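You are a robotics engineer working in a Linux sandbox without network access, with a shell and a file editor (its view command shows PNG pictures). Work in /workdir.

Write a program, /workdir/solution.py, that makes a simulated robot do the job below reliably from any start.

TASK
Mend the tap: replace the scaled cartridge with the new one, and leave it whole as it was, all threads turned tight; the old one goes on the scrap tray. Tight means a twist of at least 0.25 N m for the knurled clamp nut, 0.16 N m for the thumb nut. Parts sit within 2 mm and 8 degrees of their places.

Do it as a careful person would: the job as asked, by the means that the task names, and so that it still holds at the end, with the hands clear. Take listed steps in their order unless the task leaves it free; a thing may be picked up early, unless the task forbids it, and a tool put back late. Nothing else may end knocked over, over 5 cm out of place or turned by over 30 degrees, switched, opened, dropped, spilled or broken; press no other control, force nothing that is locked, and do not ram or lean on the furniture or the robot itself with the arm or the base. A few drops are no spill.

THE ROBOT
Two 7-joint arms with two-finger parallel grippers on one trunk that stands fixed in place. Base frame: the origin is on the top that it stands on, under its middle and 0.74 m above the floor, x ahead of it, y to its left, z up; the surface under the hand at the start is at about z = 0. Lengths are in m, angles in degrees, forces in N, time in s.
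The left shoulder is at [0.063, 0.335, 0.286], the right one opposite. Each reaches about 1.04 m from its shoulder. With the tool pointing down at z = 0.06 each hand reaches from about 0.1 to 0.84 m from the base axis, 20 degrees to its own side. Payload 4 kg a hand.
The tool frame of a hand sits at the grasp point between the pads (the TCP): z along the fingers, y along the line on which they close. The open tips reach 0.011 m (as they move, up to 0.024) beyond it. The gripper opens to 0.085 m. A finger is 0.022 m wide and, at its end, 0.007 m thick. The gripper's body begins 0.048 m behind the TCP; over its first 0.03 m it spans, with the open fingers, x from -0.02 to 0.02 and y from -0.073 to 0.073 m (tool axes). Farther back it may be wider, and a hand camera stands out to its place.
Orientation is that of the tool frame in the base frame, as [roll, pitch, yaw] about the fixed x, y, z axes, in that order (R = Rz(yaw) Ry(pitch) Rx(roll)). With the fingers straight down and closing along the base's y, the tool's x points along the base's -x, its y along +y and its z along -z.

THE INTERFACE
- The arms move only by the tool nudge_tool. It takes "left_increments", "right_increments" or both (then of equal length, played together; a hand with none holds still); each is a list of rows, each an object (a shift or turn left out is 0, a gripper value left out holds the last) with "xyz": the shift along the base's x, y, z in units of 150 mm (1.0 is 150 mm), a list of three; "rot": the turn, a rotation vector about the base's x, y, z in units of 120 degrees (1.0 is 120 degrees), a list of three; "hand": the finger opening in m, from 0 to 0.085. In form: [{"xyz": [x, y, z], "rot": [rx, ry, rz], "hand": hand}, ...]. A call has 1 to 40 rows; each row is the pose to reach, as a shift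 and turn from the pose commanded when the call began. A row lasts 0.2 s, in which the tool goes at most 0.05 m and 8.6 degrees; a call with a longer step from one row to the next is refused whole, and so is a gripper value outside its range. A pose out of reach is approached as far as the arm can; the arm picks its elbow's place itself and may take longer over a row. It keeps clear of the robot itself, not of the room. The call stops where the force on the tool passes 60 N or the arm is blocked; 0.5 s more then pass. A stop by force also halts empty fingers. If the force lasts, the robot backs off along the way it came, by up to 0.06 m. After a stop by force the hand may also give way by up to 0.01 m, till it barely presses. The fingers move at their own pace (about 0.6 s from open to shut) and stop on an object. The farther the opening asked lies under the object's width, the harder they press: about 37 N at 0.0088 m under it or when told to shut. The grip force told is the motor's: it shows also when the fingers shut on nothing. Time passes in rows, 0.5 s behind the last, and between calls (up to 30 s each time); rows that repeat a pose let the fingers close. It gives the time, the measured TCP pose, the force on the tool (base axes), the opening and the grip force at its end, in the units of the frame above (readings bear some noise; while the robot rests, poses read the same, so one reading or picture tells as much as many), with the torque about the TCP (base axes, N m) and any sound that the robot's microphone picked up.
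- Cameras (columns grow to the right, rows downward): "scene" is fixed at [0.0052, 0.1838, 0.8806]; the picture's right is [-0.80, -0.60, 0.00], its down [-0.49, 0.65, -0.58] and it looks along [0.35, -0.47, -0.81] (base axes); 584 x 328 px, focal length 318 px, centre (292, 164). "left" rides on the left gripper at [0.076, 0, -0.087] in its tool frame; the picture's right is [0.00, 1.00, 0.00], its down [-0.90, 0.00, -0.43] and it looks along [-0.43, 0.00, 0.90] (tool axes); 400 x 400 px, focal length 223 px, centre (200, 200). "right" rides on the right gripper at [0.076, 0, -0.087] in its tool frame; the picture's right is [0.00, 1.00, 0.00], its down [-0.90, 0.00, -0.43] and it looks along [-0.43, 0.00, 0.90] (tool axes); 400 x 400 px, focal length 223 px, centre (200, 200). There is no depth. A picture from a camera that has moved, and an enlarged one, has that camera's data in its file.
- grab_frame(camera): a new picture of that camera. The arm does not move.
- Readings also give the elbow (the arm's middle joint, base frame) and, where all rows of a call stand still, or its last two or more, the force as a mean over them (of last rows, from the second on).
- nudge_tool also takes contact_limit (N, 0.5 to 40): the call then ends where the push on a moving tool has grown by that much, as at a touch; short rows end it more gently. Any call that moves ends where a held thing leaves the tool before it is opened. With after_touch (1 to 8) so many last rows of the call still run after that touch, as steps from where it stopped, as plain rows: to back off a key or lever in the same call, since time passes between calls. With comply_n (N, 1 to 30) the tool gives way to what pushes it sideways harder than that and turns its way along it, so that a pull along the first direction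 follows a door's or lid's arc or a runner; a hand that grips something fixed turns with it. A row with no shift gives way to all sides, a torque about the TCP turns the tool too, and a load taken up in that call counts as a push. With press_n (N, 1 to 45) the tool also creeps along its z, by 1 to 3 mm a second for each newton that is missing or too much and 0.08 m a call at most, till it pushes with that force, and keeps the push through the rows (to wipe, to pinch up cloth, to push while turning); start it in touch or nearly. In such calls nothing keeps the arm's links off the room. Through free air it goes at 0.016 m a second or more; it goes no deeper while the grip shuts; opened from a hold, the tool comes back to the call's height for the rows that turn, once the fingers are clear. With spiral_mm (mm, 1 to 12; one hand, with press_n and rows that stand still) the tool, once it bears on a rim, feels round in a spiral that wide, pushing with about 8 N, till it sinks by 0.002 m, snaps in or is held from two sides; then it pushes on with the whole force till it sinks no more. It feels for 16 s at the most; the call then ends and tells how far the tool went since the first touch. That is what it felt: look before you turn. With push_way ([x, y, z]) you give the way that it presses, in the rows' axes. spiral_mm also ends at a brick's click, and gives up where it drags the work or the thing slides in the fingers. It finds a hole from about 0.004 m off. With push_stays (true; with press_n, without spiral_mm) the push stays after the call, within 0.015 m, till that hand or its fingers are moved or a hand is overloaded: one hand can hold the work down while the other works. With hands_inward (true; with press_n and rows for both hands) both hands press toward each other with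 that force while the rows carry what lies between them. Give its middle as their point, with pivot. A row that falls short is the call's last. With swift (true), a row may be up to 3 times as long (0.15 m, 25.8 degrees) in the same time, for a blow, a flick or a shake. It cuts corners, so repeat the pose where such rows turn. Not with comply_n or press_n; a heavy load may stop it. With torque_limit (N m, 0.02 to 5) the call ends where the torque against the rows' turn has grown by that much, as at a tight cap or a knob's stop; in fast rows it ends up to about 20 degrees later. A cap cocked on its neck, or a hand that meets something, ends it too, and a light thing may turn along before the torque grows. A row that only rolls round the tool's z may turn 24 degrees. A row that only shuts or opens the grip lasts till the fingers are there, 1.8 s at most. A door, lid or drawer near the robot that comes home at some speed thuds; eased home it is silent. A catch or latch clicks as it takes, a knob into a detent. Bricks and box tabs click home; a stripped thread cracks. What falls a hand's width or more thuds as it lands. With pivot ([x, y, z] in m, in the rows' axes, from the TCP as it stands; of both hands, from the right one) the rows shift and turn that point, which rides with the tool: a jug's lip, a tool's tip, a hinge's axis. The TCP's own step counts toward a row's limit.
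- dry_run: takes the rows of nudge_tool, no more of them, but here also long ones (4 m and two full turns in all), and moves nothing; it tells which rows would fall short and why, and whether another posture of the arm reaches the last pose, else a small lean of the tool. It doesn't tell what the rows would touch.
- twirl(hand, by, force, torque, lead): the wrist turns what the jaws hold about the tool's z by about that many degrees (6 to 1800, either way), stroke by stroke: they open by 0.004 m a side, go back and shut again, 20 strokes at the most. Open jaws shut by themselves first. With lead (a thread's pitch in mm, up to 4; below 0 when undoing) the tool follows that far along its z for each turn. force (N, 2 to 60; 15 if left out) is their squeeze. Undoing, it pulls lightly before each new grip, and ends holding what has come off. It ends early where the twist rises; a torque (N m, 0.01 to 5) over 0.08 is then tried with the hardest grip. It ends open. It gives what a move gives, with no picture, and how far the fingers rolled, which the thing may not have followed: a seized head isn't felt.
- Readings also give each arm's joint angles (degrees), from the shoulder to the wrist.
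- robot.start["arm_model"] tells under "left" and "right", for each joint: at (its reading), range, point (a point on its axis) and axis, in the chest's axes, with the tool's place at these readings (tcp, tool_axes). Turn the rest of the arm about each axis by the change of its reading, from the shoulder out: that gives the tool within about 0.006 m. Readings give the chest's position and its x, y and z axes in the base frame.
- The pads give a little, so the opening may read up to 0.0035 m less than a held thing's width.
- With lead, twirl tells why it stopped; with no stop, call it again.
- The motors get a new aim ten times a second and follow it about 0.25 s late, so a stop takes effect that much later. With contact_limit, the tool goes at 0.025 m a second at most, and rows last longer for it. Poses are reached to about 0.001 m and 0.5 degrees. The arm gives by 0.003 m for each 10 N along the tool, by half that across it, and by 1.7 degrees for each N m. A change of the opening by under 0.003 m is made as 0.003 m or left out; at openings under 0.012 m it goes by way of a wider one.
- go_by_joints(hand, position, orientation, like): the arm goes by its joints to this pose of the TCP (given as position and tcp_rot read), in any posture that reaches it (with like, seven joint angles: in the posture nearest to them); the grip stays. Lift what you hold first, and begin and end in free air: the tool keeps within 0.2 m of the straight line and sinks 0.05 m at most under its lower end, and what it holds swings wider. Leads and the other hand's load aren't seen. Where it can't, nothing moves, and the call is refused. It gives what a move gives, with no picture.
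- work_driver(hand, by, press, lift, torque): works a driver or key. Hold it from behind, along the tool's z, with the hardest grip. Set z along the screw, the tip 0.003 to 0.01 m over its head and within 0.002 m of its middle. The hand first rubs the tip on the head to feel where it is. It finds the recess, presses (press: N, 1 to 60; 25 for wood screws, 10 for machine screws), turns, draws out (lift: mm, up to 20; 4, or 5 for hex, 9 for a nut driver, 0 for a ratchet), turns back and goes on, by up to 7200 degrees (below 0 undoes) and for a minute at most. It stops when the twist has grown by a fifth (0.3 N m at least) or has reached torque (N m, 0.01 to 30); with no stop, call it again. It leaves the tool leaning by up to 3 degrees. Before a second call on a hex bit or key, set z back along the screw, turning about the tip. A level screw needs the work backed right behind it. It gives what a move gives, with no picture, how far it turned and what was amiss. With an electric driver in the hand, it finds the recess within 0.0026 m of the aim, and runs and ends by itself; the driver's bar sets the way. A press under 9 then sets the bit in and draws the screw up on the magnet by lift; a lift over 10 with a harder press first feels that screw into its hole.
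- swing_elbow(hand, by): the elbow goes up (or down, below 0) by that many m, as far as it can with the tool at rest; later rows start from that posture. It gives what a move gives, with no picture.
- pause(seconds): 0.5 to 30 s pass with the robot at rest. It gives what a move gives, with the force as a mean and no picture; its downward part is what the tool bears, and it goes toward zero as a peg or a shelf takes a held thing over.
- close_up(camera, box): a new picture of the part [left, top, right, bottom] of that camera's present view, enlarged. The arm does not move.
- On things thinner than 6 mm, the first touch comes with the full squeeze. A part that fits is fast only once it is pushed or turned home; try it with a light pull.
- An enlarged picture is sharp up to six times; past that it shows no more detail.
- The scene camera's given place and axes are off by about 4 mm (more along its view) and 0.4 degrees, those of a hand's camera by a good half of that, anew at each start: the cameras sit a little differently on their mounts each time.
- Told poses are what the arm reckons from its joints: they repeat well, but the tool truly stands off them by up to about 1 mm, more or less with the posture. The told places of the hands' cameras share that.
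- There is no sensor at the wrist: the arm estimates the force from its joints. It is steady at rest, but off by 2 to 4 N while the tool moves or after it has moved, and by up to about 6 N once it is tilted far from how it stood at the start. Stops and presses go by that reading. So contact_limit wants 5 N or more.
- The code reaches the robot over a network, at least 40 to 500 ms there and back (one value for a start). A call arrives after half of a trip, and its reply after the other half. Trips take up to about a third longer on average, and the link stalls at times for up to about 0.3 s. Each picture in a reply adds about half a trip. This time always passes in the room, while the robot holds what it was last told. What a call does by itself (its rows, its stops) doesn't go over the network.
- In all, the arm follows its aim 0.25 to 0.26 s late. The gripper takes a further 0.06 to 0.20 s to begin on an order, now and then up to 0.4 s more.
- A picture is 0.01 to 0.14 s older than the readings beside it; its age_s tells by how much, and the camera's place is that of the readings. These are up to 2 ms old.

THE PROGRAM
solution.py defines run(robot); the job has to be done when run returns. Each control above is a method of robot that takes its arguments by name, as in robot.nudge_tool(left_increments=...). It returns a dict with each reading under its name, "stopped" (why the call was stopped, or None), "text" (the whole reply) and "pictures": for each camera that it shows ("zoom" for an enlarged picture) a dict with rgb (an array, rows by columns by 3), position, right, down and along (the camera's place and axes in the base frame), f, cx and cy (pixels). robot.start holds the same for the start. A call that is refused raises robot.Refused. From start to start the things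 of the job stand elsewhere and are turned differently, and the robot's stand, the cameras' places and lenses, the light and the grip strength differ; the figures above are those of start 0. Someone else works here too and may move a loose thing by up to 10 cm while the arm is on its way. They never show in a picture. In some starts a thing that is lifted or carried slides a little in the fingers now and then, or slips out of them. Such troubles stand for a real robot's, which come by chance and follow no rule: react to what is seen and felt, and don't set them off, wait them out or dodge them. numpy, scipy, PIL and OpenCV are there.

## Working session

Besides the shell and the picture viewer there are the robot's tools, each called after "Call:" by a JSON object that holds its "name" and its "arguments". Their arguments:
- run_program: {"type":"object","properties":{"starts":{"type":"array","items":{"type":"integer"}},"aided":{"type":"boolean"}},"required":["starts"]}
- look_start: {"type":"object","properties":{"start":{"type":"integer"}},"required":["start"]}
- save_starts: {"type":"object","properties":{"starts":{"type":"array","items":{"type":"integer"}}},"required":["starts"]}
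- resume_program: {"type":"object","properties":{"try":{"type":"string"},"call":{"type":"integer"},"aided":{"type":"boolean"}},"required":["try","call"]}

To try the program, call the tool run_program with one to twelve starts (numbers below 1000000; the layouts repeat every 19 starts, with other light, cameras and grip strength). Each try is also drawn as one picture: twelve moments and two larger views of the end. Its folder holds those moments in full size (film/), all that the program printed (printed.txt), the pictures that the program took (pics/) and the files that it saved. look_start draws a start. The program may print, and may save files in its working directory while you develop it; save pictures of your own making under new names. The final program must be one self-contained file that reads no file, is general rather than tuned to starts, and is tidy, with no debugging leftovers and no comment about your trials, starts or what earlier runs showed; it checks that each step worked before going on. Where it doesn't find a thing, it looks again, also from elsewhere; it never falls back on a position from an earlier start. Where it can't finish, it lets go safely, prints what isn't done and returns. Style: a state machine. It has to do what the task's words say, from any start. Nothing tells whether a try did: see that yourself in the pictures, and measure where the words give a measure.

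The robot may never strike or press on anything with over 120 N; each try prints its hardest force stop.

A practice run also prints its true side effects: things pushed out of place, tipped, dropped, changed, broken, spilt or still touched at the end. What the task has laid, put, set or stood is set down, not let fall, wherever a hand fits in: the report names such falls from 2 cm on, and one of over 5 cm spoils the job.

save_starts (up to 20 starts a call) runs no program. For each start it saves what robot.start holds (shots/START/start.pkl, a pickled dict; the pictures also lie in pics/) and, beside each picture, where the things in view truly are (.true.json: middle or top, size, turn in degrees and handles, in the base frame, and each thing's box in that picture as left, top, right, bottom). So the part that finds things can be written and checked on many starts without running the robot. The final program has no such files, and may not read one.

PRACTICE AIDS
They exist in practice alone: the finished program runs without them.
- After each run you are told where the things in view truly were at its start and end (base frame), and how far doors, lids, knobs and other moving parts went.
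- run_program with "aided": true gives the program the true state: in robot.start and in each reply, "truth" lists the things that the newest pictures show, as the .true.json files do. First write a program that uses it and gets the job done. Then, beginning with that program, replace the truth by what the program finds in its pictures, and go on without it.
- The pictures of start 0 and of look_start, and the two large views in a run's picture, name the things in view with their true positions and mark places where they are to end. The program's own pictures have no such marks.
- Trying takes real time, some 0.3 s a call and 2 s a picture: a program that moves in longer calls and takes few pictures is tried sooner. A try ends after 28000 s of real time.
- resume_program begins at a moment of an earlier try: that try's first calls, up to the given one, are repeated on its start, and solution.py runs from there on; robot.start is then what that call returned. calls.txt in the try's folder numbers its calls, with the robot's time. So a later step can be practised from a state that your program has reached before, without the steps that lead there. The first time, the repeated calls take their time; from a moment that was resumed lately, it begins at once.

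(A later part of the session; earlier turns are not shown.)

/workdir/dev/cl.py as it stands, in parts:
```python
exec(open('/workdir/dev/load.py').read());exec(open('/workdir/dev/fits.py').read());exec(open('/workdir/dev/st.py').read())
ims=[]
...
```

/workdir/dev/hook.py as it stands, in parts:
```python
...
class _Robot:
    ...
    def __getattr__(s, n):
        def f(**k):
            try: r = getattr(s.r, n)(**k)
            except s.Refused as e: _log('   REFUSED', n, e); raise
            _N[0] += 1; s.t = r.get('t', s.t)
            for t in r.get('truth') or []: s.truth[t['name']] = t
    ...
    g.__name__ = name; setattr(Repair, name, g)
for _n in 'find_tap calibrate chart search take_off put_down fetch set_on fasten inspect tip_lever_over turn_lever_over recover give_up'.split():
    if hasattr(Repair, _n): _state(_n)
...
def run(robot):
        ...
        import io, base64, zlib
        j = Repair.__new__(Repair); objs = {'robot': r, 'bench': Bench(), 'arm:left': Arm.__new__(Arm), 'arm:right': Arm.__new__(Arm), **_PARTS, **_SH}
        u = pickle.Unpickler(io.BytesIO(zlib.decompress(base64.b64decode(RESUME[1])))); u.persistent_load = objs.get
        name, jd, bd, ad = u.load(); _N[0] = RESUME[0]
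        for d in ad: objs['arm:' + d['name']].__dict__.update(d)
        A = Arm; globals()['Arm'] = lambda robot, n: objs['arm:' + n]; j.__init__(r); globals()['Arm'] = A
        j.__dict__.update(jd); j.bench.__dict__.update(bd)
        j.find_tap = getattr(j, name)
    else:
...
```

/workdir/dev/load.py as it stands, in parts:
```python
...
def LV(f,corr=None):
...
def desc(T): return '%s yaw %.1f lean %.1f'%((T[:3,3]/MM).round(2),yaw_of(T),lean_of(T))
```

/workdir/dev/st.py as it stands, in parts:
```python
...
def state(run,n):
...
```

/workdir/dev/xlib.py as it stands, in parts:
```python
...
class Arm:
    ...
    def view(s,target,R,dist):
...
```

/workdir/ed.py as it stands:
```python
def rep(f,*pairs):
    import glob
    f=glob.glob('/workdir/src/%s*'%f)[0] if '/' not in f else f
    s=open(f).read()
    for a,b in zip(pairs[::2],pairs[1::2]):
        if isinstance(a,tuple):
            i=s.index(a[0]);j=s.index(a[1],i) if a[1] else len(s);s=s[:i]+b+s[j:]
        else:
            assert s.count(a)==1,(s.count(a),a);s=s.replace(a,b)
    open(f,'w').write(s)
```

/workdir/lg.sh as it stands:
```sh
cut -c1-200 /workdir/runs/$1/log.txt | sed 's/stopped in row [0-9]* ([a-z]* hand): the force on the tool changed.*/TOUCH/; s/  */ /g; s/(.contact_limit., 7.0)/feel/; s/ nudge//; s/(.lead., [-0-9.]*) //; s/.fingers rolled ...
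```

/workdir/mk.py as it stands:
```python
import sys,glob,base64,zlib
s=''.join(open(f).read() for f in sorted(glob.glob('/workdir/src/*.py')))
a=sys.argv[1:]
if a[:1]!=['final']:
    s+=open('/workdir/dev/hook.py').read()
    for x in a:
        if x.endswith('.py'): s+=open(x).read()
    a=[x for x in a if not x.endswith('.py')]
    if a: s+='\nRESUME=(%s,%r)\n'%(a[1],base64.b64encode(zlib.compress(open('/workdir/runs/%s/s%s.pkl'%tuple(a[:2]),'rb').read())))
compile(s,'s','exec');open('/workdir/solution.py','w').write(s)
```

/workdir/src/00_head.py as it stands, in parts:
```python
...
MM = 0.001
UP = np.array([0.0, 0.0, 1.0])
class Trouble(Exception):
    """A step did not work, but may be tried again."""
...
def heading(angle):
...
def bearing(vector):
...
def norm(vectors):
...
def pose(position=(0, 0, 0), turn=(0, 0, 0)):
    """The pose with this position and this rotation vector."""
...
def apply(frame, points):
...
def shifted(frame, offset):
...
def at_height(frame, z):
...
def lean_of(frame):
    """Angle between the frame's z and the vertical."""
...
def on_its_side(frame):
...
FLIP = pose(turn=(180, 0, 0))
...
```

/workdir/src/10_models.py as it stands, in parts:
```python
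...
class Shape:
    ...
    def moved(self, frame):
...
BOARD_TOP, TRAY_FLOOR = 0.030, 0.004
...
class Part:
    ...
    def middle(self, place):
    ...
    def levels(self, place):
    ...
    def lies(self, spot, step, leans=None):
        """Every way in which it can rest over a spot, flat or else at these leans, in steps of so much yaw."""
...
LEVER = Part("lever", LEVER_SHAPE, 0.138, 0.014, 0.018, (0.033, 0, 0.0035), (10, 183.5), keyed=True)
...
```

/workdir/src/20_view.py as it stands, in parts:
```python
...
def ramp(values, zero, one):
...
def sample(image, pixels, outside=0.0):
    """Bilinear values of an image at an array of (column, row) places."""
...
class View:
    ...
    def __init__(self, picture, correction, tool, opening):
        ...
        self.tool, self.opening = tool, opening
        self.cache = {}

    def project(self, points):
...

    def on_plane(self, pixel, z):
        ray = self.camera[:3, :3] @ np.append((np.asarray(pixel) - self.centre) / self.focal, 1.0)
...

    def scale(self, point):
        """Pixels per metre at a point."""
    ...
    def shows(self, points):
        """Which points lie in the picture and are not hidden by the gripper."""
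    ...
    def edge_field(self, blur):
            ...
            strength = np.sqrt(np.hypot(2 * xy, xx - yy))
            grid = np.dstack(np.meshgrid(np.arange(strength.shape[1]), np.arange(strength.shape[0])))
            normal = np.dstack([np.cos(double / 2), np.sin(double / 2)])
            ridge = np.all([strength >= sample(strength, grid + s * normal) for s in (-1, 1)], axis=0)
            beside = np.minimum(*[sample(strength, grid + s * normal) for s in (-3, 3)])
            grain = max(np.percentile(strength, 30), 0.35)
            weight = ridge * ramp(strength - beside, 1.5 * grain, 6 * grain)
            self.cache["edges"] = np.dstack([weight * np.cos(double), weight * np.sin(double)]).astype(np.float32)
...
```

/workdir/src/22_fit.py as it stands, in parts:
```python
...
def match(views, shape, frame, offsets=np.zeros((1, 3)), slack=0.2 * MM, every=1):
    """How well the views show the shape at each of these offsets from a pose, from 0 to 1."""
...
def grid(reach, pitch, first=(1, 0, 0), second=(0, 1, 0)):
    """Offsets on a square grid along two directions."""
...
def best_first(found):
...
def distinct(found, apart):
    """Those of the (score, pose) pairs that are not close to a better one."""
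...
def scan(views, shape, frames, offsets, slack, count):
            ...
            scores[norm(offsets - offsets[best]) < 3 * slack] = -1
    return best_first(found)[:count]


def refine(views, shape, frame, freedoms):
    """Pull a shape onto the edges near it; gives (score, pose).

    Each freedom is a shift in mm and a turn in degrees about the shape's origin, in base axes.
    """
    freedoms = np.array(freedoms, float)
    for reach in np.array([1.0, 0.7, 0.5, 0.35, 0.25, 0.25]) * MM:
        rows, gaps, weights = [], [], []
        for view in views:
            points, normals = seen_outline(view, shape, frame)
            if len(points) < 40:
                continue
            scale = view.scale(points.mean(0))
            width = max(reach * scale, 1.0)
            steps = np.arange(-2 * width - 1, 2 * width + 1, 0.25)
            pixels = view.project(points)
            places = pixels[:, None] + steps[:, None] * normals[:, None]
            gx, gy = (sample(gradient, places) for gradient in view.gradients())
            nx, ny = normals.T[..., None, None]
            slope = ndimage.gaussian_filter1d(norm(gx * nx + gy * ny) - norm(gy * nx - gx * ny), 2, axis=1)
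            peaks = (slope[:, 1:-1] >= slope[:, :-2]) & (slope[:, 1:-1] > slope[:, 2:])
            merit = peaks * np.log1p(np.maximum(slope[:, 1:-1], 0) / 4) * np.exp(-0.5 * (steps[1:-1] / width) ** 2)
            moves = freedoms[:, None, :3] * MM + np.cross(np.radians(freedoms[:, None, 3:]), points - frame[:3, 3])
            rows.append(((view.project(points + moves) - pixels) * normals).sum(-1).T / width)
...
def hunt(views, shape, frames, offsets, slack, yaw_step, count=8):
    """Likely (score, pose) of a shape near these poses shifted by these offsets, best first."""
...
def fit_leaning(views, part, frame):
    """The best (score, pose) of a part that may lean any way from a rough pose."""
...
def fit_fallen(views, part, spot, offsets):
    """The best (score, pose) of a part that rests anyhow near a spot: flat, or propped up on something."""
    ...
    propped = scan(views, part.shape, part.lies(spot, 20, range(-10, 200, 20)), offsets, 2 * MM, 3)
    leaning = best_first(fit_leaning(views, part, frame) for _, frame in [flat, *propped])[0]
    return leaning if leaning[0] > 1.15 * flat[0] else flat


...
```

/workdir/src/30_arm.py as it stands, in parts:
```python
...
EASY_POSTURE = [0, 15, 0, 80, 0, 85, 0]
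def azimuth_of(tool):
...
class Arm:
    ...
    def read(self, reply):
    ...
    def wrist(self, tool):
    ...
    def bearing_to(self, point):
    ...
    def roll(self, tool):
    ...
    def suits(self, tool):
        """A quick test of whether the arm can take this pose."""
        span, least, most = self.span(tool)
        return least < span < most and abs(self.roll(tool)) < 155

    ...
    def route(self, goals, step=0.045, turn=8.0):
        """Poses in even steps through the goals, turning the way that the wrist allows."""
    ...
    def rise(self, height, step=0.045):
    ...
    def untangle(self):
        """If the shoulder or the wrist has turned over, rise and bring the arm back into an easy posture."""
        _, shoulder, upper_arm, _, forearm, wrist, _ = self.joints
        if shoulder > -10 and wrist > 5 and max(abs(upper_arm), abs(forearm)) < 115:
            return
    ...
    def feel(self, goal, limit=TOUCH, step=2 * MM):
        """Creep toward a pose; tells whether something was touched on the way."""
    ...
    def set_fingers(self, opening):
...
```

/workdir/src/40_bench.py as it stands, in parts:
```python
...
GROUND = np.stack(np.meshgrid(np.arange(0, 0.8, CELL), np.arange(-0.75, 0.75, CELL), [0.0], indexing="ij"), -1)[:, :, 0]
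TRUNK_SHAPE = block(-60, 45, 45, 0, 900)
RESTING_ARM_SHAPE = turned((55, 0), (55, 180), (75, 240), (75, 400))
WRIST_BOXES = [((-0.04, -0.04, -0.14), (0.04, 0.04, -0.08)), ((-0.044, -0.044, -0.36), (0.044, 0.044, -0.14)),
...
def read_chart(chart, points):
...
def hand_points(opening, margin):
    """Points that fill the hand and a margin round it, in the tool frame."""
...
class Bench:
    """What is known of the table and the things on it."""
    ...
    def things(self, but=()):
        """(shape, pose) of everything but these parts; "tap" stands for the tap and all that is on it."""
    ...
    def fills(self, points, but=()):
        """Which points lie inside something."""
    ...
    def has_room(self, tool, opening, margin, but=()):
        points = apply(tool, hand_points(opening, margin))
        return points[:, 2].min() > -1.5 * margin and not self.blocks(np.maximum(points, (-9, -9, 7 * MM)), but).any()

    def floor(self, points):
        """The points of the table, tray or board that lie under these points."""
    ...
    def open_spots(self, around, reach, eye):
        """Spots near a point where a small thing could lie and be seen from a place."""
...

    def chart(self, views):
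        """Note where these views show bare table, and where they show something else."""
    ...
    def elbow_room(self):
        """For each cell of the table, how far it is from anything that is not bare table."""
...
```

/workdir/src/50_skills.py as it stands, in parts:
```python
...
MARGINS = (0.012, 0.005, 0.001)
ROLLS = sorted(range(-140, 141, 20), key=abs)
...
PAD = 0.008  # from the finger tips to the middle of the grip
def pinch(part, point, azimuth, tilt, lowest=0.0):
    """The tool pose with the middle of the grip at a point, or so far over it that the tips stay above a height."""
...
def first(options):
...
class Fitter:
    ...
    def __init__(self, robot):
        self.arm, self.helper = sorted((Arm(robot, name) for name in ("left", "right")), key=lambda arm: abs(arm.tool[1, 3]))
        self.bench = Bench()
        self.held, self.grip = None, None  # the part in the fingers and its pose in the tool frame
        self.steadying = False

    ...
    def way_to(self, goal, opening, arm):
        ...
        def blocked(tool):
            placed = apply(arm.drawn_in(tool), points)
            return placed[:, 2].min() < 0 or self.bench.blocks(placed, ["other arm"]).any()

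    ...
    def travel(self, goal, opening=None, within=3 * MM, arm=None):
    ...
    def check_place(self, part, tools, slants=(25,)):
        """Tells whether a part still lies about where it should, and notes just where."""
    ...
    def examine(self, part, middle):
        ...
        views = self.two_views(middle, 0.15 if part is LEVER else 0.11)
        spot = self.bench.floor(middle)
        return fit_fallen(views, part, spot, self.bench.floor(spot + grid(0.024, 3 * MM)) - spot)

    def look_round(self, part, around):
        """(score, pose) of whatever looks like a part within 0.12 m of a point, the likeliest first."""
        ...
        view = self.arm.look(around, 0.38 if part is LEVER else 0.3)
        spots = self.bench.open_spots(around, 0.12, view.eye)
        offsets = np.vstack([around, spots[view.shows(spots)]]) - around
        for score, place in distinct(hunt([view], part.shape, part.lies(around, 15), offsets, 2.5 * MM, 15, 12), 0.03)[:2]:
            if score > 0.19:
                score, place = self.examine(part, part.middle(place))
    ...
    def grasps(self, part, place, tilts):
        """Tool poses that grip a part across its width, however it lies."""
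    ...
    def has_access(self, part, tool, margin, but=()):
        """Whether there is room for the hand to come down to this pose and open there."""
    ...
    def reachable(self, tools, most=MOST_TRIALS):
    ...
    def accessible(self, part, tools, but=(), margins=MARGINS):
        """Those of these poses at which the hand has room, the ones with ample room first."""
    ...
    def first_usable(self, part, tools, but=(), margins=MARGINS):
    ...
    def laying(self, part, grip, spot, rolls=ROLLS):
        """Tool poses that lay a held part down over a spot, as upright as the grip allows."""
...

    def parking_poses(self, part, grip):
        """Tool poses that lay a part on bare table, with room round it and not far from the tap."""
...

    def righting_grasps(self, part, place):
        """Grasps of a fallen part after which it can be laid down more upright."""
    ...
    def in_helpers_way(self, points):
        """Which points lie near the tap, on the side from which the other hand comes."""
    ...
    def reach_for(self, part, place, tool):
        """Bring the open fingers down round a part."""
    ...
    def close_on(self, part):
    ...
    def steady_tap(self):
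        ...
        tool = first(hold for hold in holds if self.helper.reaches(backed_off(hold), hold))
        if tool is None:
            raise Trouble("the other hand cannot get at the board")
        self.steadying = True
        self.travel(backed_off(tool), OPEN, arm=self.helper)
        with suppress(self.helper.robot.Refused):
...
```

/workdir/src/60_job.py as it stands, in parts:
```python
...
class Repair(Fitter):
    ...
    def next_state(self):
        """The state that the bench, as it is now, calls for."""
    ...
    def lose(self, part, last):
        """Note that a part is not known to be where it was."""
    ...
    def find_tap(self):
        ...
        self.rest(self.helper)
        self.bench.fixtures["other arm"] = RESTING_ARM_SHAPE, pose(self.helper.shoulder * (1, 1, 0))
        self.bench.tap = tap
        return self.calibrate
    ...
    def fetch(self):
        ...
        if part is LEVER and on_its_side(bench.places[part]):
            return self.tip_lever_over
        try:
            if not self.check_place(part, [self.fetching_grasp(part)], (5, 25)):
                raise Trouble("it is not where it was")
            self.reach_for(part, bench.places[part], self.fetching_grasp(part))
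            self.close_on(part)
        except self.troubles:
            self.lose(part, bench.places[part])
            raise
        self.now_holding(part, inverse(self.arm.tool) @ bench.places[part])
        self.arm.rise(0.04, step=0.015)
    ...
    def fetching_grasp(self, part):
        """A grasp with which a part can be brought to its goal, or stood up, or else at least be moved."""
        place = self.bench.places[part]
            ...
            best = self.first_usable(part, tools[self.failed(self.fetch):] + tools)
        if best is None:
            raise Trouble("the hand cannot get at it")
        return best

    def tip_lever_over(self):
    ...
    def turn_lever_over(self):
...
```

View /workdir/v/a.png

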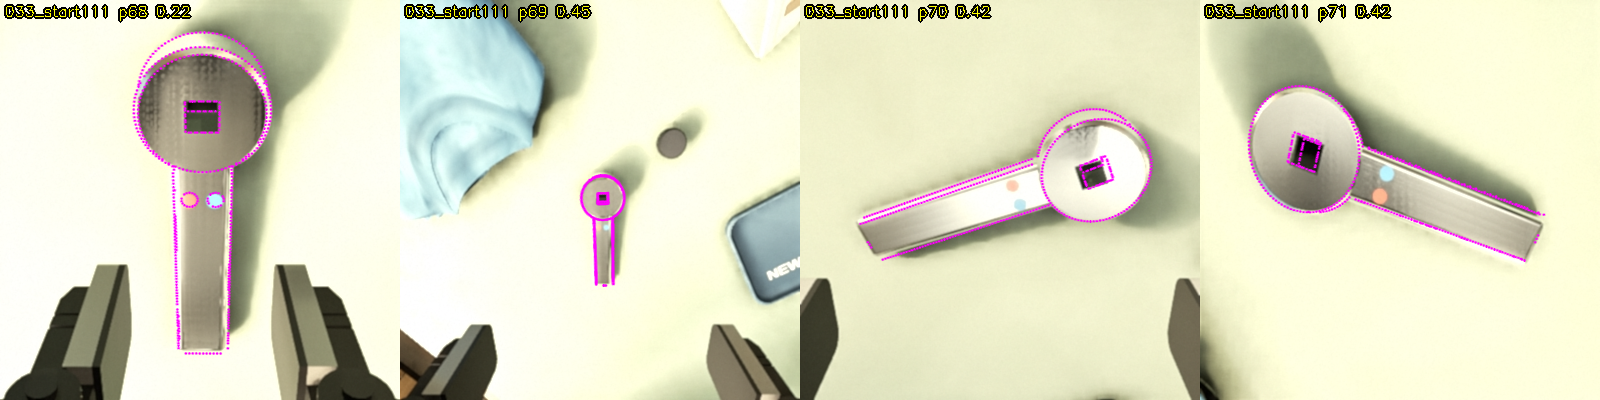

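```bash
cd /workdir && for f in runs/0*/log.txt; do awk -v f=$(basename $(dirname $f)) '/^==/{st=$4" "$5} /held thing left/{match($0,/\[[^]]*\]/); print f, st, substr($0,RSTART,RLENGTH); n=3} n>0 && /(measure|examine|fit_fallen) fit/{print "      ->", $0; n=0}' $f; done | sed 's/  */ /g' | grep -v 030_ | head -50; sh lg.sh 033_start106 | grep -v dry | awk '/TROUBLE it slipped/{p=1} /take_off clamp/{if(p)exit} p' | grep -v fit_leaning | cut -c1-120
```

```text
019_start0 fasten new [ 306.3 -135.9 183.6]
019_start0 fasten new 
019_start0 fasten new 
023_start0 fasten dome [ 308.7 -139.9 186.6]
023_start0 fasten dome 
023_start0 fasten dome 
025_start3 put_down thumb [316.5 50. 94. ]
026_start3 put_down lever [334.2 -94.7 57.9]
 -> examine fit p[26, 27] 0.61 [372.4 -84.4 2.7] y-138.1 l10.0 0.7s
027_start19 set_on dome [559. 31.9 231.7]
 -> examine fit p[60, 61] 0.55 [582.2 38.4 0. ] y-0.0 l0.0 0.2s
027_start30 take_off dome [ 257.3 -189.8 187. ]
 -> measure fit p[30, 31] 0.58 [ 258.1 -190.3 103.6] y179.9 l0.6 1.3s
033_start106 take_off dome [ 257.6 -190.4 169.4]
 -> measure fit p[44, 45] 0.55 [ 257.1 -190.8 102.3] y-179.7 l0.3 0.8s
033_start107 fetch clamp [329.6 -59.6 66.6]
 -> fit_fallen fit p[59, 60] 0.60 [316.2 -51.2 0.2] y2.1 l0.0 0.2s
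033_start108 take_off clamp [259.2 -89.7 169.1]
 -> measure fit p[45, 46] 0.65 [258.5 -88.6 112.6] y-179.9 l0.7 0.9s
!! TROUBLE it slipped out of the fingers
== #226 t412 recover dome cover
== #233 t425 search dome cover
 check_tap hunt p[42] 0.53 [ 256.9 -190.4 -0.3] y-179.7 l0.0 0.1s
 check_tap fit p[43] 0.21 [ 257.2 -190.1 -0.3] y-179.7 l0.0 0.5s
 measure fit p[44, 45] 0.55 [ 257.1 -190.8 102.3] y-179.7 l0.3 0.8s
== #243 t440 take_off dome cover
 #247 l feel [ 257.2 -191.1 134.7] F [0.3 0.4 0.9] M0.18 w63.9 
 #248 l [ 257. -190.8 134.8] F [2.4 1.6 1.4] M0.08 w47.3 
 #249 l feel [ 256.6 -190.2 144.5] F [-0.9 -1.1 -0.8] M-0.17 w47.3 
== #251 t461 put_down dome cover
 check_grip fit p[46] 0.50 [ 256.4 -191.4 172.9] y-179.7 l0.2 0.1s
 check_grip fit p[46] 0.49 [ 256.3 -191.4 173.1] y-179.7 l0.5 0.1s
 grip [ 0.05 0. 32.46] pitch -0.1 spin 30.0 -> [-0.3 -0.7 32.2] pitch -0.1 spin 30.0 None
 #256 l feel [ 384.6 -120.3 40.2] F [-0.2 0.1 1.2] M0.26 w47.3 
 #257 l feel [ 383.7 -120.1 31.6] F [-1.3 0.7 0.8] M0.16 w47.3 TOUCH
 check_place fit p[47] 0.55 [ 383.7 -120. 0. ] y-140.9 l0.0 0.1s
```

```bash
cd /workdir && cat > /tmp/e.py <<'EOF'
import sys; sys.path.insert(0,'/workdir')
from ed import rep
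rep('22',
'''    leaning = best_first(fit_leaning(views, part, frame) for _, frame in [flat, *propped])[0]
    return leaning if leaning[0] > 1.15 * flat[0] else flat
''',
'''    for score, frame in best_first(fit_leaning(views, part, frame) for _, frame in [flat, *propped]):
        if score > 1.15 * flat[0] and -4 * MM < part.levels(frame).min() < spot[2] + offsets[:, 2].max() + 0.012:
            return score, frame
    return flat
''')
rep('40', "RESTING_ARM_SHAPE =", "ARM_BASE_SHAPE =")
rep('50',
'''        self.bench = Bench()
''',
'''        self.bench = Bench()
        self.bench.fixtures.update({arm.name: (ARM_BASE_SHAPE, pose(arm.shoulder * (1, 1, 0))) for arm in (self.arm, self.helper)})
''',
'''["other arm"]''', '''("left", "right")''',
'''        spot = self.bench.floor(middle)
        return fit_fallen(views, part, spot, self.bench.floor(spot + grid(0.024, 3 * MM)) - spot)
''',
'''        spot = self.bench.floor(middle)
        score, place = fit_fallen(views, part, spot, self.bench.floor(spot + grid(0.024, 3 * MM)) - spot)
        return score * min(1, 0.75 * len(views)), place
''',
("    def parking_poses(self, part, grip):", "    def righting_grasps("),
'''    def parking_spots(self):
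        """Spots of bare table, first those with room round them and not far from the tap."""
        room = self.bench.elbow_room()
        span = norm((GROUND - self.arm.shoulder)[..., :2])
        cost = (norm(GROUND - self.bench.tap[:3, 3]) - 6 * np.minimum(room, 0.085)
                + 3 * np.maximum(np.abs(span - 0.45) - 0.13, 0) + 8 * np.maximum(0.2 - GROUND[..., 0], 0))
        cost[self.in_helpers_way(GROUND)] += 1
        cost[room < 0.025] = np.inf
        for _ in range(120):
            if np.isfinite(cost.min()):
                spot = GROUND[np.unravel_index(cost.argmin(), cost.shape)]
                cost[norm(GROUND - spot) < 0.025] = np.inf
                yield spot

    def parking_poses(self, part, grip):
        """Tool poses that lay a part on bare table."""
        room = self.bench.elbow_room()
        hand, load = hand_points(part.opening, 0), apply(grip, part.shape.points)

        def room_at(points):
            return read_chart(room, points[points[:, 2] < 0.04]).min(initial=1)

        for spot in self.parking_spots():
            for tool in self.laying(part, grip, spot):
                if room_at(apply(tool, load)) > 0.012 and room_at(apply(tool, hand)) > 0 and self.has_access(part, tool, MARGINS[0]):
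                    yield tool

    def tight_grasps(self, part, place):
        """(the part as the fingers take it, tool pose) for a part that is hemmed in: across it or by its two ends."""
        tilts = (0, 15, -15, 30, -30, 45)
        lowest = self.bench.floor(part.middle(place))[2] + 4 * MM
        for margin, spare in ((4 * MM, 0.012), (MM, 0.012), (MM, 0.006), (-MM, 0.006), (-3 * MM, 0.006)):
            across, endwise = replace(part, spare=spare), replace(part, spare=spare, width=part.height)
            options = [(across, self.grasps(part, place, tilts))]
            if on_its_side(place):
                point = apply(place, UP * part.height / 2)
                options += [(endwise, [pinch(endwise, point, bearing(place[:, 2]) + side, tilt, lowest) for tilt in tilts for side in (90, -90)])]
            for taken, tools in options:
                yield from ((taken, tool) for tool in self.reachable(self.accessible(taken, tools, [part], [margin])))

''')
rep('60',
'''        self.bench.fixtures["other arm"] = RESTING_ARM_SHAPE, pose(self.helper.shoulder * (1, 1, 0))
''', '',
'''            return self.tip_lever_over
        try:
            if not self.check_place(part, [self.fetching_grasp(part)], (5, 25)):
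                raise Trouble("it is not where it was")
            self.reach_for(part, bench.places[part], self.fetching_grasp(part))
''',
'''            return self.tip_lever_over
        if (tool := self.fetching_grasp(part)) is None:
            return self.pull_out
        try:
            if not self.check_place(part, [tool], (5, 25)):
                raise Trouble("it is not where it was")
            if (tool := self.fetching_grasp(part)) is None:
                return self.pull_out
            self.reach_for(part, bench.places[part], tool)
''',
'''        """A grasp with which a part can be brought to its goal, or stood up, or else at least be moved."""''',
'''        """A grasp with which a part can be brought to its goal, or stood up, or at least be moved; else None."""''',
'''        if best is None:
            raise Trouble("the hand cannot get at it")
        return best
''',
'''        return best

    def pull_out(self):
        """Bring a part that is hemmed in out into the open."""
        part, arm = self.part, self.arm
        place = self.bench.places[part]
        self.lose(part, place)
        taken, tool = first(self.tight_grasps(part, place)) or (None, None)
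        if tool is None:
            raise Trouble("the hand cannot get at it")
        local = shifted(tool, -self.bench.floor(part.middle(place)))
        goals = (pose(spot, UP * turn) @ local for spot in self.parking_spots() for turn in ROLLS)
        if (goal := self.first_usable(taken, goals, margins=MARGINS[:1])) is None:
            raise Trouble("there is no room to put it down")
        self.reach_for(taken, place, tool)
        self.close_on(taken)
        try:
            arm.rise(0.06, step=0.01)
            self.travel(shifted(goal, UP * 0.06))
        finally:
            self.lose(part, arm.tool)
            arm.feel(at_height(arm.tool, 0), step=3 * MM)
        arm.set_fingers(taken.opening)
        arm.rise(0.06, step=0.015)
        return self.next_state()
''',
'''        if tool is None:
            raise Trouble("the hand cannot get at it")
        self.travel(shifted(tool, UP * 0.03), 0.0)
''',
'''        if tool is None:
            return self.pull_out
        self.travel(shifted(tool, UP * 0.03), 0.0)
''')
rep('/workdir/dev/hook.py', "inspect tip_lever_over", "inspect pull_out tip_lever_over",
"        for d in ad: objs", "        for d in ad: d.setdefault('joints', EASY_POSTURE)\n        for d in ad: objs",
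"**_PARTS, **_SH}", "**_PARTS, **_SH, 'RESTING_ARM_SHAPE': ARM_BASE_SHAPE}",
"j.bench.__dict__.update(bd)\n", "fx = j.bench.fixtures; j.bench.__dict__.update(bd); j.bench.fixtures.update(fx); j.bench.fixtures.pop('other arm', None); j.failures.clear(); j.visits.clear()\n",
"            _N[0] += 1; s.t", "            assert _N[0] < 3000, 'cap'\n            _N[0] += 1; s.t")
rep('/workdir/dev/st.py', ",**SH}", ",**SH,'RESTING_ARM_SHAPE':ARM_BASE_SHAPE}")
rep('40', "points[:, 2].min() > -1.5 * margin", "points[:, 2].min() > -1.5 * abs(margin)")
EOF
python /tmp/e.py && python mk.py && cat > /tmp/f.py <<'EOF'
exec(open('/workdir/dev/load.py').read());exec(open('/workdir/dev/st.py').read())
for r,n in (('030_start24',294),('030_start35',450),('030_start25',319),('030_start21',411)):
    j=state(r,n);print(r,j.part.name)
    for p,T in j.bench.places.items():
        j.part=p;g=j.fetching_grasp(p);t=first(j.tight_grasps(p,T))
        print('  ',p.name,desc(T),'| grasp',None if g is None else round(180-lean_of(g)),'| tight',t and (t[0].width,t[0].spare,round(180-lean_of(t[1]))))
EOF
python /tmp/f.py; ls runs/030_start24 | grep -v "pkl\|npy"
```

```text
030_start24 scaled cartridge
   new cartridge [220.03  70.44   4.29] yaw -179.9 lean 0.0 | grasp 0 | tight (0.025, 0.012, 0)
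   thumb nut [374.39  34.17  12.44] yaw 63.2 lean 90.0 | grasp 26 | tight (0.014, 0.012, 15)
   lever [409.82 205.16  14.82] yaw 43.6 lean 176.5 | grasp 0 | tight (0.018, 0.012, 0)
   dome cover [488.05 171.33  35.88] yaw 0.0 lean 180.0 | grasp 30 | tight (0.0476, 0.012, 0)
   clamp nut [344.84  89.49   0.59] yaw -6.3 lean 0.0 | grasp 0 | tight (0.04, 0.012, 0)
030_start35 scaled cartridge
   new cartridge [174.27 -38.25   4.86] yaw 173.1 lean 0.0 | grasp 0 | tight (0.025, 0.012, 0)
   thumb nut [386.22 202.45  -0.2 ] yaw 6.2 lean 0.0 | grasp 0 | tight (0.024, 0.012, 0)
   lever [330.24  75.47   4.03] yaw 94.4 lean 10.0 | grasp 10 | tight (0.018, 0.012, 0)
   dome cover [287.24 -68.21   0.55] yaw -2.1 lean 0.0 | grasp 0 | tight (0.0476, 0.012, 0)
   clamp nut [386.36  64.54  25.03] yaw 0.0 lean 180.0 | grasp 30 | tight (0.04, 0.012, 0)
030_start25 scaled cartridge
   new cartridge [245.18 -26.68   3.49] yaw 172.3 lean 0.0 | grasp 0 | tight (0.025, 0.012, 0)
   thumb nut [399.48  55.34  -1.16] yaw 4.6 lean 0.0 | grasp 0 | tight (0.024, 0.012, 0)
   lever [348.99  82.23   2.54] yaw 147.6 lean 10.0 | grasp 0 | tight (0.018, 0.012, 0)
   dome cover [353.26 187.98  -0.25] yaw -4.2 lean 0.0 | grasp 0 | tight (0.0476, 0.012, 0)
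   clamp nut [355.23 -29.11   0.32] yaw -2.1 lean 0.0 | grasp 26 | tight (0.04, 0.012, 0)
030_start21 scaled cartridge
   new cartridge [420.2  299.15   5.58] yaw 132.5 lean 0.0 | grasp 10 | tight (0.025, 0.012, 15)
   thumb nut [  31.22 -112.46   13.41] yaw 180.0 lean 180.0 | grasp 37 | tight (0.024, 0.012, 45)
   lever [206.17 -71.48  15.16] yaw 77.4 lean 176.5 | grasp 10 | tight (0.018, 0.012, 15)
   dome cover [279.63 -11.32   0.49] yaw -6.3 lean 0.0 | grasp 0 | tight (0.0476, 0.012, 0)
   clamp nut [316.21 -22.61  25.88] yaw 90.0 lean 180.0 | grasp 24 | tight (0.04, 0.012, 0)
calls.txt
film.png
log.txt
printed.txt
solution.py
```

```bash
cd /workdir && python mk.py 030_start24 294 && cat > cl.sh <<'EOF'
sh /workdir/lg.sh $1 | grep -v "dry\|fit_leaning\|torque_limit\|fit_fallen hunt\|check_tap\|check_grip fit\|twirl\|find_tray" | cut -c1-${2:-130} | sed 's/ F \[[^]]*\] M[-0-9.]*//'
EOF
```

```text
(no output)
```

Call:
{"name": "resume_program", "arguments": {"try": "030_start24", "call": 294, "aided": true}}

```text
start 24: the program ran to its end; ended at 1583 s after 600 calls; force stops 0; side effects: none; picture: runs/034_start24/film.png
truly, at the start (base frame, m): new cartridge middle [0.218, 0.07, 0.036], turned -90.0 degrees; tap lever middle [0.221, -0.09, 0.149], turned -90.0 degrees; dome cover middle [0.258, -0.09, 0.12], turned -90.0 degrees; thumb nut middle [0.258, -0.09, 0.159], turned -90.0 degrees; scrap tray middle [0.257, -0.253, 0.014], turned -152.0 degrees; mixer tap leaflet middle [0.505, -0.158, 0.133], turned -91.0 degrees; spare mixer tap middle [0.241, -0.09, 0.058], turned -90.0 degrees
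truly, at the end (base frame, m): new cartridge middle [0.257, -0.089, 0.128], turned -91.0 degrees; tap lever middle [0.387, 0.14, 0.015], turned 29.0 degrees; knurled clamp nut middle [0.258, -0.089, 0.12], turned -69.0 degrees; dome cover middle [0.258, -0.089, 0.12], turned 87.0 degrees; thumb nut middle [0.378, 0.04, 0.012], turned -27.0 degrees; scaled cartridge middle [0.25, -0.253, 0.036], turned -95.0 degrees; scrap tray middle [0.257, -0.253, 0.014], turned -152.0 degrees; blue spares tray middle [0.22, 0.09, 0.006], turned -90.0 degrees
#580 turn_lever_over (lever): it slipped out of the fingers
#873 search (lever): it was not found
#877 chart: the left arm finds no way
#881 chart: the left arm finds no way
#885 chart: the left arm finds no way
#888 chart: the left arm finds no way
#891 chart: the left arm finds no way
#894 Not done: fit the lever; fit the thumb nut
```

```bash
cd /workdir; sh cl.sh 034_start24 | grep "==\|!!" | awk '{printf "%s %s %s; ", $2,$4,substr($5,1,5)}'; echo; sh cl.sh 034_start24 220 | awk '/fetch lever/{p=1} p' | awk '/look_round/{n++} n<4 || /SHORT|go_by|!!/' | head -50; grep dry runs/034_start24/log.txt | tail -3
```

```text
#294 recover scale; #296 search scale; #305 fetch scale; #305 pull_out scale; #318 search scale; #327 fetch scale; #337 put_down scale; #369 fetch scale; #381 put_down scale; #397 fetch new; #409 set_on new; #425 fasten new; #431 fetch clamp; #443 set_on clamp; #458 fasten clamp; #478 fetch dome; #488 set_on dome; #488 put_down dome; #500 fetch dome; #510 set_on dome; #510 put_down dome; #521 fetch dome; #535 set_on dome; #552 fasten dome; #566 fetch lever; #576 set_on lever; #576 put_down lever; #577 turn_lever_over lever; TROUBLE slipped out; #580 recover lever; #581 search lever; #692 fetch lever; #692 tip_lever_over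 lever; #692 pull_out lever; #705 search lever; TROUBLE was not; #873 recover lever; #875 chart ; TROUBLE left arm; #877 recover ; #879 chart ; TROUBLE left arm; #881 recover ; #883 chart ; TROUBLE left arm; #885 recover ; #886 chart ; TROUBLE left arm; #888 recover ; #889 chart ; TROUBLE left arm; #891 recover ; #892 give_up ; TROUBLE left arm; 
== #566 t985 fetch lever
 check_place fit p[39] 0.51 [409.6 205.2 14.8] y43.7 l176.5 0.3s
 #574 l feel [348.3 146. 27.3] w34.4 
 #575 l [348.2 146. 27. ] w18.7 
== #576 t996 set_on lever
== #576 t996 put_down lever
 grip [-61.89 0. 60.03] pitch 140.5 spin -180.0 -> [-64.89 0.18 62.37] pitch 140.0 spin 179.7 None
== #577 t996 turn_lever_over lever
 #580 l [370.3 139.2 134. ] w0.0 stopped in row 18 (left hand): the held thing left the tool; the comma 
!! TROUBLE it slipped out of the fingers
== #580 t1002 recover lever
== #581 t1003 search lever
 look_round hunt p[41] 0.20 [421.4 -49.5 23.4] y94.0 l90.0 3.4s
 fit_fallen fit p[42, 43] 0.16 [415.7 -35.2 16.5] y-93.8 l176.5 0.6s
 look_round hunt p[44] 0.37 [260.9 128.6 23.4] y-88.6 l90.0 3.6s
 fit_fallen fit p[45, 46] 0.14 [285.4 60.9 19.1] y92.5 l90.0 0.7s
 fit_fallen fit p[47, 48] 0.14 [179.5 34.7 18.6] y-86.1 l176.5 0.7s
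 look_round hunt p[49] 0.32 [ 342. -137.3 19.4] y92.1 l90.0 2.8s
 fit_fallen fit p[50, 51] 0.18 [324.5 -46.5 45.2] y90.4 l176.5 0.6s
 fit_fallen fit p[52, 53] 0.26 [192. 24.3 19.5] y11.4 l90.0 0.6s
!! TROUBLE it was not found
!! TROUBLE the left arm finds no way
!! TROUBLE the left arm finds no way
!! TROUBLE the left arm finds no way
!! TROUBLE the left arm finds no way
!! TROUBLE the left arm finds no way
!! TROUBLE the left arm finds no way
   dry left hand would fall short: row 3, 4, 5, 6, 7, 8, 9, 10, 11, 12, 13, 14, 15 (row 3: the arm would meet the robot's body; short by 
   dry left hand would fall short: row 6, 7, 8, 9, 10, 11 (row 6: joint 1, 3 at its end (1 is at the shoulder); short by 0.139 m and 2.0 
   dry left hand would fall short: row 5, 6, 7, 8, 9, 10, 11, 12, 13, 14, 15, 16 (row 5: the arm would meet the robot's body; short by 0.
```

```bash
cd /workdir && python pv.py 4 034_start24 39 40 41 41e; sed -n '578,581p' runs/034_start24/calls.txt | cut -c1-200; python - <<'EOF'
exec(open('/workdir/dev/load.py').read());exec(open('/workdir/dev/st.py').read())
for n in (41,44,60,80,100):
    print(n,LV('034_start24/p%d'%n).truth.get('tap lever'))
for n in (692,873,875,879,892):
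    j=state('034_start24',n);print(n,desc(j.arm.tool@FLIP),j.arm.joints,[(p.name,desc(T)) for p,T in j.bench.places.items() if p is LEVER])
EOF
sh cl.sh 034_start24 200 | awk '/pull_out lever/{p=1} p' | head -8; grep -c go_by runs/034_start24/log.txt;  grep -E "go_by|REFUSED" runs/034_start24/log.txt | tail -3 | cut -c1-250
```

```text
578 997.5 s dry_run
579 997.7 s dry_run
580 1001.7 s nudge_tool
581 1002.9 s nudge_tool
41 {'name': 'tap lever', 'centre': [0.445, 0.119, 0.015], 'size': [0.036, 0.111, 0.021], 'yaw': 29.0, 'tilt': 90, 'foot_top_z': [-0.008, 0.038]}
44 {'name': 'tap lever', 'centre': [0.445, 0.119, 0.015], 'size': [0.036, 0.111, 0.021], 'yaw': 29.0, 'tilt': 90, 'foot_top_z': [-0.008, 0.038]}
60 {'name': 'tap lever', 'centre': [0.445, 0.119, 0.015], 'size': [0.036, 0.111, 0.021], 'yaw': 29.0, 'tilt': 90, 'foot_top_z': [-0.008, 0.038]}
80 {'name': 'tap lever', 'centre': [0.387, 0.14, 0.015], 'size': [0.036, 0.111, 0.021], 'yaw': 29.0, 'tilt': 90, 'foot_top_z': [-0.008, 0.038]}
100 {'name': 'tap lever', 'centre': [0.387, 0.14, 0.015], 'size': [0.036, 0.111, 0.021], 'yaw': 29.0, 'tilt': 90, 'foot_top_z': [-0.008, 0.038]}
692 [516.2 344.1  85.3] yaw 71.1 lean 0.3 [-4.7, 35.8, -3.9, 102.1, 3.0, 42.1, -71.7] [('lever', '[406.35 109.19  11.67] yaw 77.8 lean 90.0')]
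873 [-126.9  280.4   97.5] yaw -146.3 lean 20.3 [-161.7, 30.8, 54.1, 133.3, -29.6, 53.5, 25.7] []
875 [-127.3  280.4   99.8] yaw -146.1 lean 20.2 [-161.5, 30.4, 54.4, 133.3, -29.3, 53.7, 25.4] []
879 [-127.2  280.3   99.7] yaw -146.1 lean 20.2 [-161.6, 30.4, 54.4, 133.3, -29.3, 53.7, 25.4] []
892 [-127.   280.2  100.6] yaw -146.1 lean 20.2 [-161.4, 30.3, 54.6, 133.2, -29.1, 53.9, 25.2] []
== #692 t1292 pull_out lever
 #698 l feel [402.8 99.4 31.2] w26.5 
 #699 l [402.8 99.5 31.3] w14.0 
 #703 l feel [344.7 120.8 30.9] w14.0 TOUCH
== #705 t1324 search lever
 look_round hunt p[78] 0.32 [297.4 126.9 19.4] y-98.5 l90.0 3.5s
 fit_fallen fit p[79, 80] 0.21 [263.9 34.9 19.2] y-89.6 l176.5 0.6s
 fit_fallen fit p[81, 82] 0.21 [264.6 36.9 19.7] y-89.0 l176.5 0.5s
0
```

View /workdir/v/a.png

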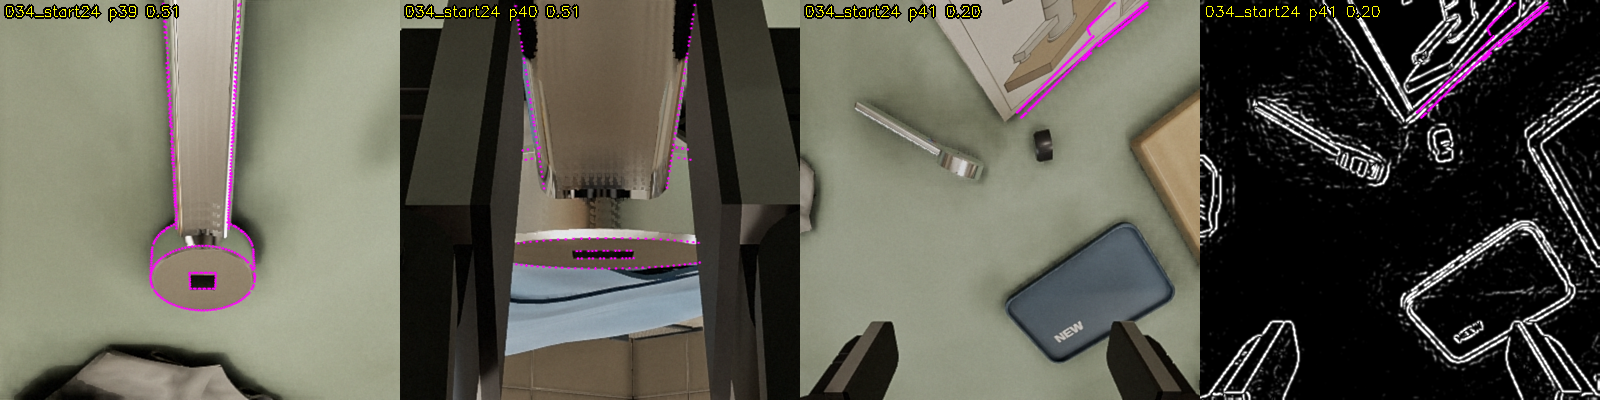

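```bash
cd /workdir && cat > /tmp/e.py <<'EOF'
import sys; sys.path.insert(0,'/workdir')
from ed import rep
rep('20',
'''        self.cache = {}
''', '''        self.ignored = np.zeros(self.rgb.shape[:2], bool)  # pixels whose edges do not count
        self.cache = {}
''',
("    def on_plane(self, pixel, z):", "    def scale("),
'''    def pixels(self):
        return np.dstack(np.meshgrid(np.arange(self.rgb.shape[1]), np.arange(self.rgb.shape[0])))

    def on_plane(self, pixels, z):
        rays = (np.asarray(pixels) - self.centre) / self.focal @ self.camera[:3, :2].T + self.camera[:3, 2]
        return self.eye + rays * (z - self.eye[2]) / np.minimum(rays[..., 2:], -0.01)

''',
'''            grid = np.dstack(np.meshgrid(np.arange(strength.shape[1]), np.arange(strength.shape[0])))
            normal = np.dstack''', '''            pixels, normal = self.pixels(), np.dstack''',
"sample(strength, grid + s * normal) for s in (-1, 1)", "sample(strength, pixels + s * normal) for s in (-1, 1)",
"sample(strength, grid + s * normal) for s in (-3, 3)", "sample(strength, pixels + s * normal) for s in (-3, 3)",
"weight = ridge * ramp(", "weight = (ridge & ~self.ignored) * ramp(")
rep('40',
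"    def chart(self, views):",
'''    def explained(self, view):
        """Which pixels of a view show the walls and the rims of known things."""
        pixels = view.pixels()[2::4, 2::4]
        heights = np.max([z * self.fills(view.on_plane(pixels, z)) for z in np.r_[1:34:3, 40:270:12] * MM], axis=0)
        known = (heights > BOARD_TOP) | (ndimage.morphological_gradient(heights, 3) > 0)
        return cv2.resize(known.astype(np.float32), view.rgb.shape[1::-1]) > 0.3

    def chart(self, views):''')
rep('50',
'''        spots = self.bench.open_spots(around, 0.12, view.eye)
''', '''        view.ignored = self.bench.explained(view)
        spots = self.bench.open_spots(around, 0.12, view.eye)
''',
"part.lies(around, 15), offsets, 2.5 * MM, 15, 12)", "part.lies(around, 10), offsets, 2.5 * MM, 10, 16)",
"if score > 0.19:", "if score > 0.15:")
rep('30',
"        return least < span < most and abs(self.roll(tool)) < 155",
"        return least < span < most and abs(self.roll(tool)) < 155 and abs(self.bearing_to(self.wrist(tool))) < 115",
'''        _, shoulder, upper_arm, _, forearm, wrist, _ = self.joints
        if shoulder > -10 and wrist > 5 and max(abs(upper_arm), abs(forearm)) < 115:''',
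'''        base, shoulder, upper_arm, _, forearm, wrist, _ = self.joints
        if abs(base) < 145 and shoulder > -10 and wrist > 5 and max(abs(upper_arm), abs(forearm)) < 115:''')
EOF
python /tmp/e.py && python mk.py && cat > dev/t4.py <<'EOF'
# replay look_round pictures with the bench of the moment
exec(open('/workdir/dev/load.py').read());exec(open('/workdir/dev/st.py').read());import re
from multiprocessing import Pool
N={'thumb nut':'thumb nut','lever':'tap lever','dome cover':'dome cover','clamp nut':'knurled clamp nut','scaled cartridge':'scaled cartridge','new cartridge':'new cartridge'}
C=[]
for f in sorted(sum((glob.glob('/workdir/runs/%s/log.txt'%p) for p in sys.argv[1:]),[])):
    run=f.split('/')[-2];cnt=Counter()
    for l in open(f):
        if l.startswith('=='): n=int(l.split()[1][1:]);part=' '.join(l.split()[4:])
        m=re.match(r'\s+look_round hunt p\[(\d+)\] (\S+)',l)
        if m:
            cnt[part]+=1
            if cnt[part]<=(9 if part=='lever' else 3): C.append((run,n,int(m[1]),float(m[2])))
def one(c):
    run,n,k,old=c;j=state(run,n);part=j.part;v=LV('%s/p%d'%(run,k));around=v.on_plane((200,200),0)
    t=v.truth.get(N[part.name],{}).get('centre',[9,9,9])
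    for d in (1,2,3):
        try: t=LV('%s/p%d'%(run,k+d)).truth[N[part.name]]['centre']
        except Exception: pass
    t=np.array(t);v.ignored=j.bench.explained(v);spots=j.bench.open_spots(around,.12,v.eye);off=np.vstack([around,spots[v.shows(spots)]])-around
    L=distinct(hunt([v],part.shape,part.lies(around,10),off,2.5*MM,10,16),.03)[:2]
    return part.name,run[4:]+'/%d'%k,np.abs((t-around)[:2]).max()<.12,old,[(s,norm((part.middle(T)-t)[:2])<.025) for s,T in L]
R=Pool(2).map(one,C)
for name in N:
    print(name,'absent:',sorted([round(r[4][0][0],2) for r in R if r[0]==name and not r[2]])[::-1][:10])
    print('   ',' | '.join('%s (%.2f) '%(r[1][5:],r[3])+' '.join('%.2f%s'%(s,'*'*int(ok)) for s,ok in r[4]) for r in R if r[0]==name and r[2]))
EOF
time python dev/t4.py '030*' '034*'; python - <<'EOF'
exec(open('/workdir/dev/load.py').read());exec(open('/workdir/dev/st.py').read())
j=state('034_start24',692);place=j.bench.places[LEVER];print(place)
way = -heading(bearing(place[:, 2]));point = place[:3, 3] - 0.035 * way + UP * (0.011 + PAD)
for tilt in (0,25,-25):
  for side in (90,-90):
    t=pinch(LEVER, point, bearing(way) + side, tilt);print(t[:3,3],j.arm.suits(t),[j.has_access(LEVER,t,m) for m in MARGINS])
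EOF
```

```text
thumb nut absent: [0.26, 0.2, 0.18, 0.13, 0.09, 0.06, 0.01]
    14/22 (0.27) 0.16* | 21/25 (0.47) 0.47 | 22/21 (0.29) 0.15* 0.15 | 24/22 (0.41) 0.41* 0.15 | 25/21 (0.57) 0.57* 0.14 | 36/21 (0.61) 0.62* 0.16 | 37/23 (0.53) 0.54*
lever absent: [0.57, 0.32, 0.31, 0.29, 0.27, 0.26, 0.24, 0.22, 0.22, 0.19]
    14/136 (0.24) 0.39* 0.22* | 24/28 (0.38) 0.36* 0.26 | 25/27 (0.36) 0.46* 0.26* | 35/27 (0.51) 0.54* 0.44* | 36/27 (0.42) 0.40* 0.30 | 37/29 (0.55) 0.56* 0.31 | 24/41 (0.20) 0.33* 0.27*
dome cover absent: [0.48, 0.31, 0.22]
    14/178 (0.33) 0.25 0.20 | 24/34 (0.59) 0.59* | 25/33 (0.43) 0.43* 0.29* | 35/33 (0.52) 0.52* 0.28* | 36/33 (0.22) 0.21 0.19 | 37/35 (0.64) 0.64 0.27
clamp nut absent: [0.59, 0.57, 0.36]
    14/184 (0.52) 0.51* | 25/39 (0.56) 0.54* | 35/39 (0.63) 0.63* | 36/64 (0.41) 0.37* | 36/116 (0.39) 0.20* 0.09 | 36/118 (0.36) 0.20*
scaled cartridge absent: [0.43, 0.31, 0.25, 0.24, 0.22, 0.19, 0.19, 0.14, 0.09, 0.09]
    14/190 (0.10) 0.08 | 21/66 (0.14) 0.21 0.06 | 35/47 (0.16) 0.14 | 36/69 (0.36) 0.35* 0.10
new cartridge absent: []
    14/16 (0.45) 0.45* | 21/16 (0.51) 0.49* | 22/15 (0.48) 0.48* | 24/16 (0.56) 0.55* | 25/15 (0.52) 0.54* | 35/13 (0.55) 0.55* | 36/15 (0.53) 0.53* | 37/17 (0.40) 0.40*
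[[ 0.5719 -0.6696  0.4738  0.4064]
 [ 0.3077 -0.3603 -0.8806  0.1092]
 [ 0.7604  0.6494  0.      0.0117]
 [ 0.      0.      0.      1.    ]]
[0.4229 0.0784 0.0471] True [False, False, False]
[0.4229 0.0784 0.0471] True [False, False, False]
[0.429  0.0817 0.0455] True [False, False, False]
[0.4168 0.0751 0.0455] True [False, False, False]
[0.4168 0.0751 0.0455] True [False, False, False]
[0.429  0.0817 0.0455] True [False, False, False]
real	2m20.267s
user	3m57.472s
sys	0m13.493s
```

```bash
cd /workdir && cat > /tmp/e.py <<'EOF'
import sys; sys.path.insert(0,'/workdir')
from ed import rep
rep('50',
'''        view.ignored = self.bench.explained(view)
''', '''        if part is LEVER:  # any straight edge looks like its handle
            view.ignored = self.bench.explained(view)
''',
"if score > 0.15:", "if score > 0.18:")
rep('60',
("        place = self.bench.places[LEVER]\n", "        if tool is None:\n            return self.pull_out\n        self.travel"),
'''        place, nothing = self.bench.places[LEVER], replace(LEVER, width=0, spare=0)
        way = -heading(bearing(place[:, 2]))
        point = place[:3, 3] - 0.032 * way + UP * (0.011 + PAD)
        tools = [pinch(nothing, point, bearing(way) + side, tilt) for tilt in (0, 25, -25) for side in (90, -90, 0, 180)]
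        tool = self.first_usable(nothing, tools, [LEVER])
''')
EOF
python /tmp/e.py && python mk.py 034_start24 581; head -3 runs/034_start24/calls.txt; python - <<'EOF'
exec(open('/workdir/dev/load.py').read());exec(open('/workdir/dev/st.py').read())
j=state('034_start24',577);print(desc(j.arm.tool@FLIP),j.arm.joints, j.grip)
def mv(*w,**k):
    for T in j.arm.route(w,.028): P=T@j.grip;print((T[:3,3]/MM).round(),round(azimuth_of(T)),round(180-lean_of(T)),'hub',(P[:3,3]/MM).round(),round(LEVER.levels(P).min()/MM),end=' | ')
    raise SystemExit
j.arm.move=mv;j.turn_lever_over()
EOF
```

```text
1 0.1 s dry_run
2 2.9 s nudge_tool
3 3.0 s dry_run
[348.  146.5  68.1] yaw -136.3 lean 35.8 [46.7, 40.2, -22.2, 125.1, 63.9, 55.3, 14.7] [[ 0.7656  0.0034  0.6433 -0.0649]
 [-0.0045  1.     -0.      0.0002]
 [-0.6433 -0.0029  0.7656  0.0624]
 [ 0.      0.      0.      1.    ]]
[348. 146.  68.] -136 36 hub [412. 208.  55.] 40 | [349. 146.  72.] -134 29 hub [409. 209.  49.] 31 | [351. 146.  95.] -131 22 hub [405. 209.  61.] 42 | [352. 145.  99.] -128 14 hub [400. 207.  55.] 35 | [354. 145. 104.] -125 7 hub [395. 204.  50.] 29 | [355. 144. 123.] -123 0 hub [390. 199.  61.] 38 | [356. 144. 127.] -120 7 hub [385. 193.  57.] 34 | [358. 143. 131.] -117 14 hub [379. 186.  55.] 32 | [359. 143. 135.] -115 21 hub [375. 177.  53.] 31 | [360. 142. 139.] -112 28 hub [370. 168.  53.] 31 | [362. 142. 143.] -109 35 hub [367. 158.  55.] 33 | [363. 141. 143.] -107 42 hub [365. 147.  53.] 32 | [365. 141. 143.] -104 50 hub [363. 136.  53.] 34 | [366. 140. 136.] -101 57 hub [363. 124.  48.] 29 | [367. 140. 136.] -98 64 hub [363. 113.  51.] 32 | [369. 139. 129.] -96 71 hub [365. 102.  48.] 30 | [370. 139. 134.] -93 78 hub [367.  91.  57.] 40 | [370. 139. 134.] -93 78 hub [367.  91.  57.] 40 | 
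```

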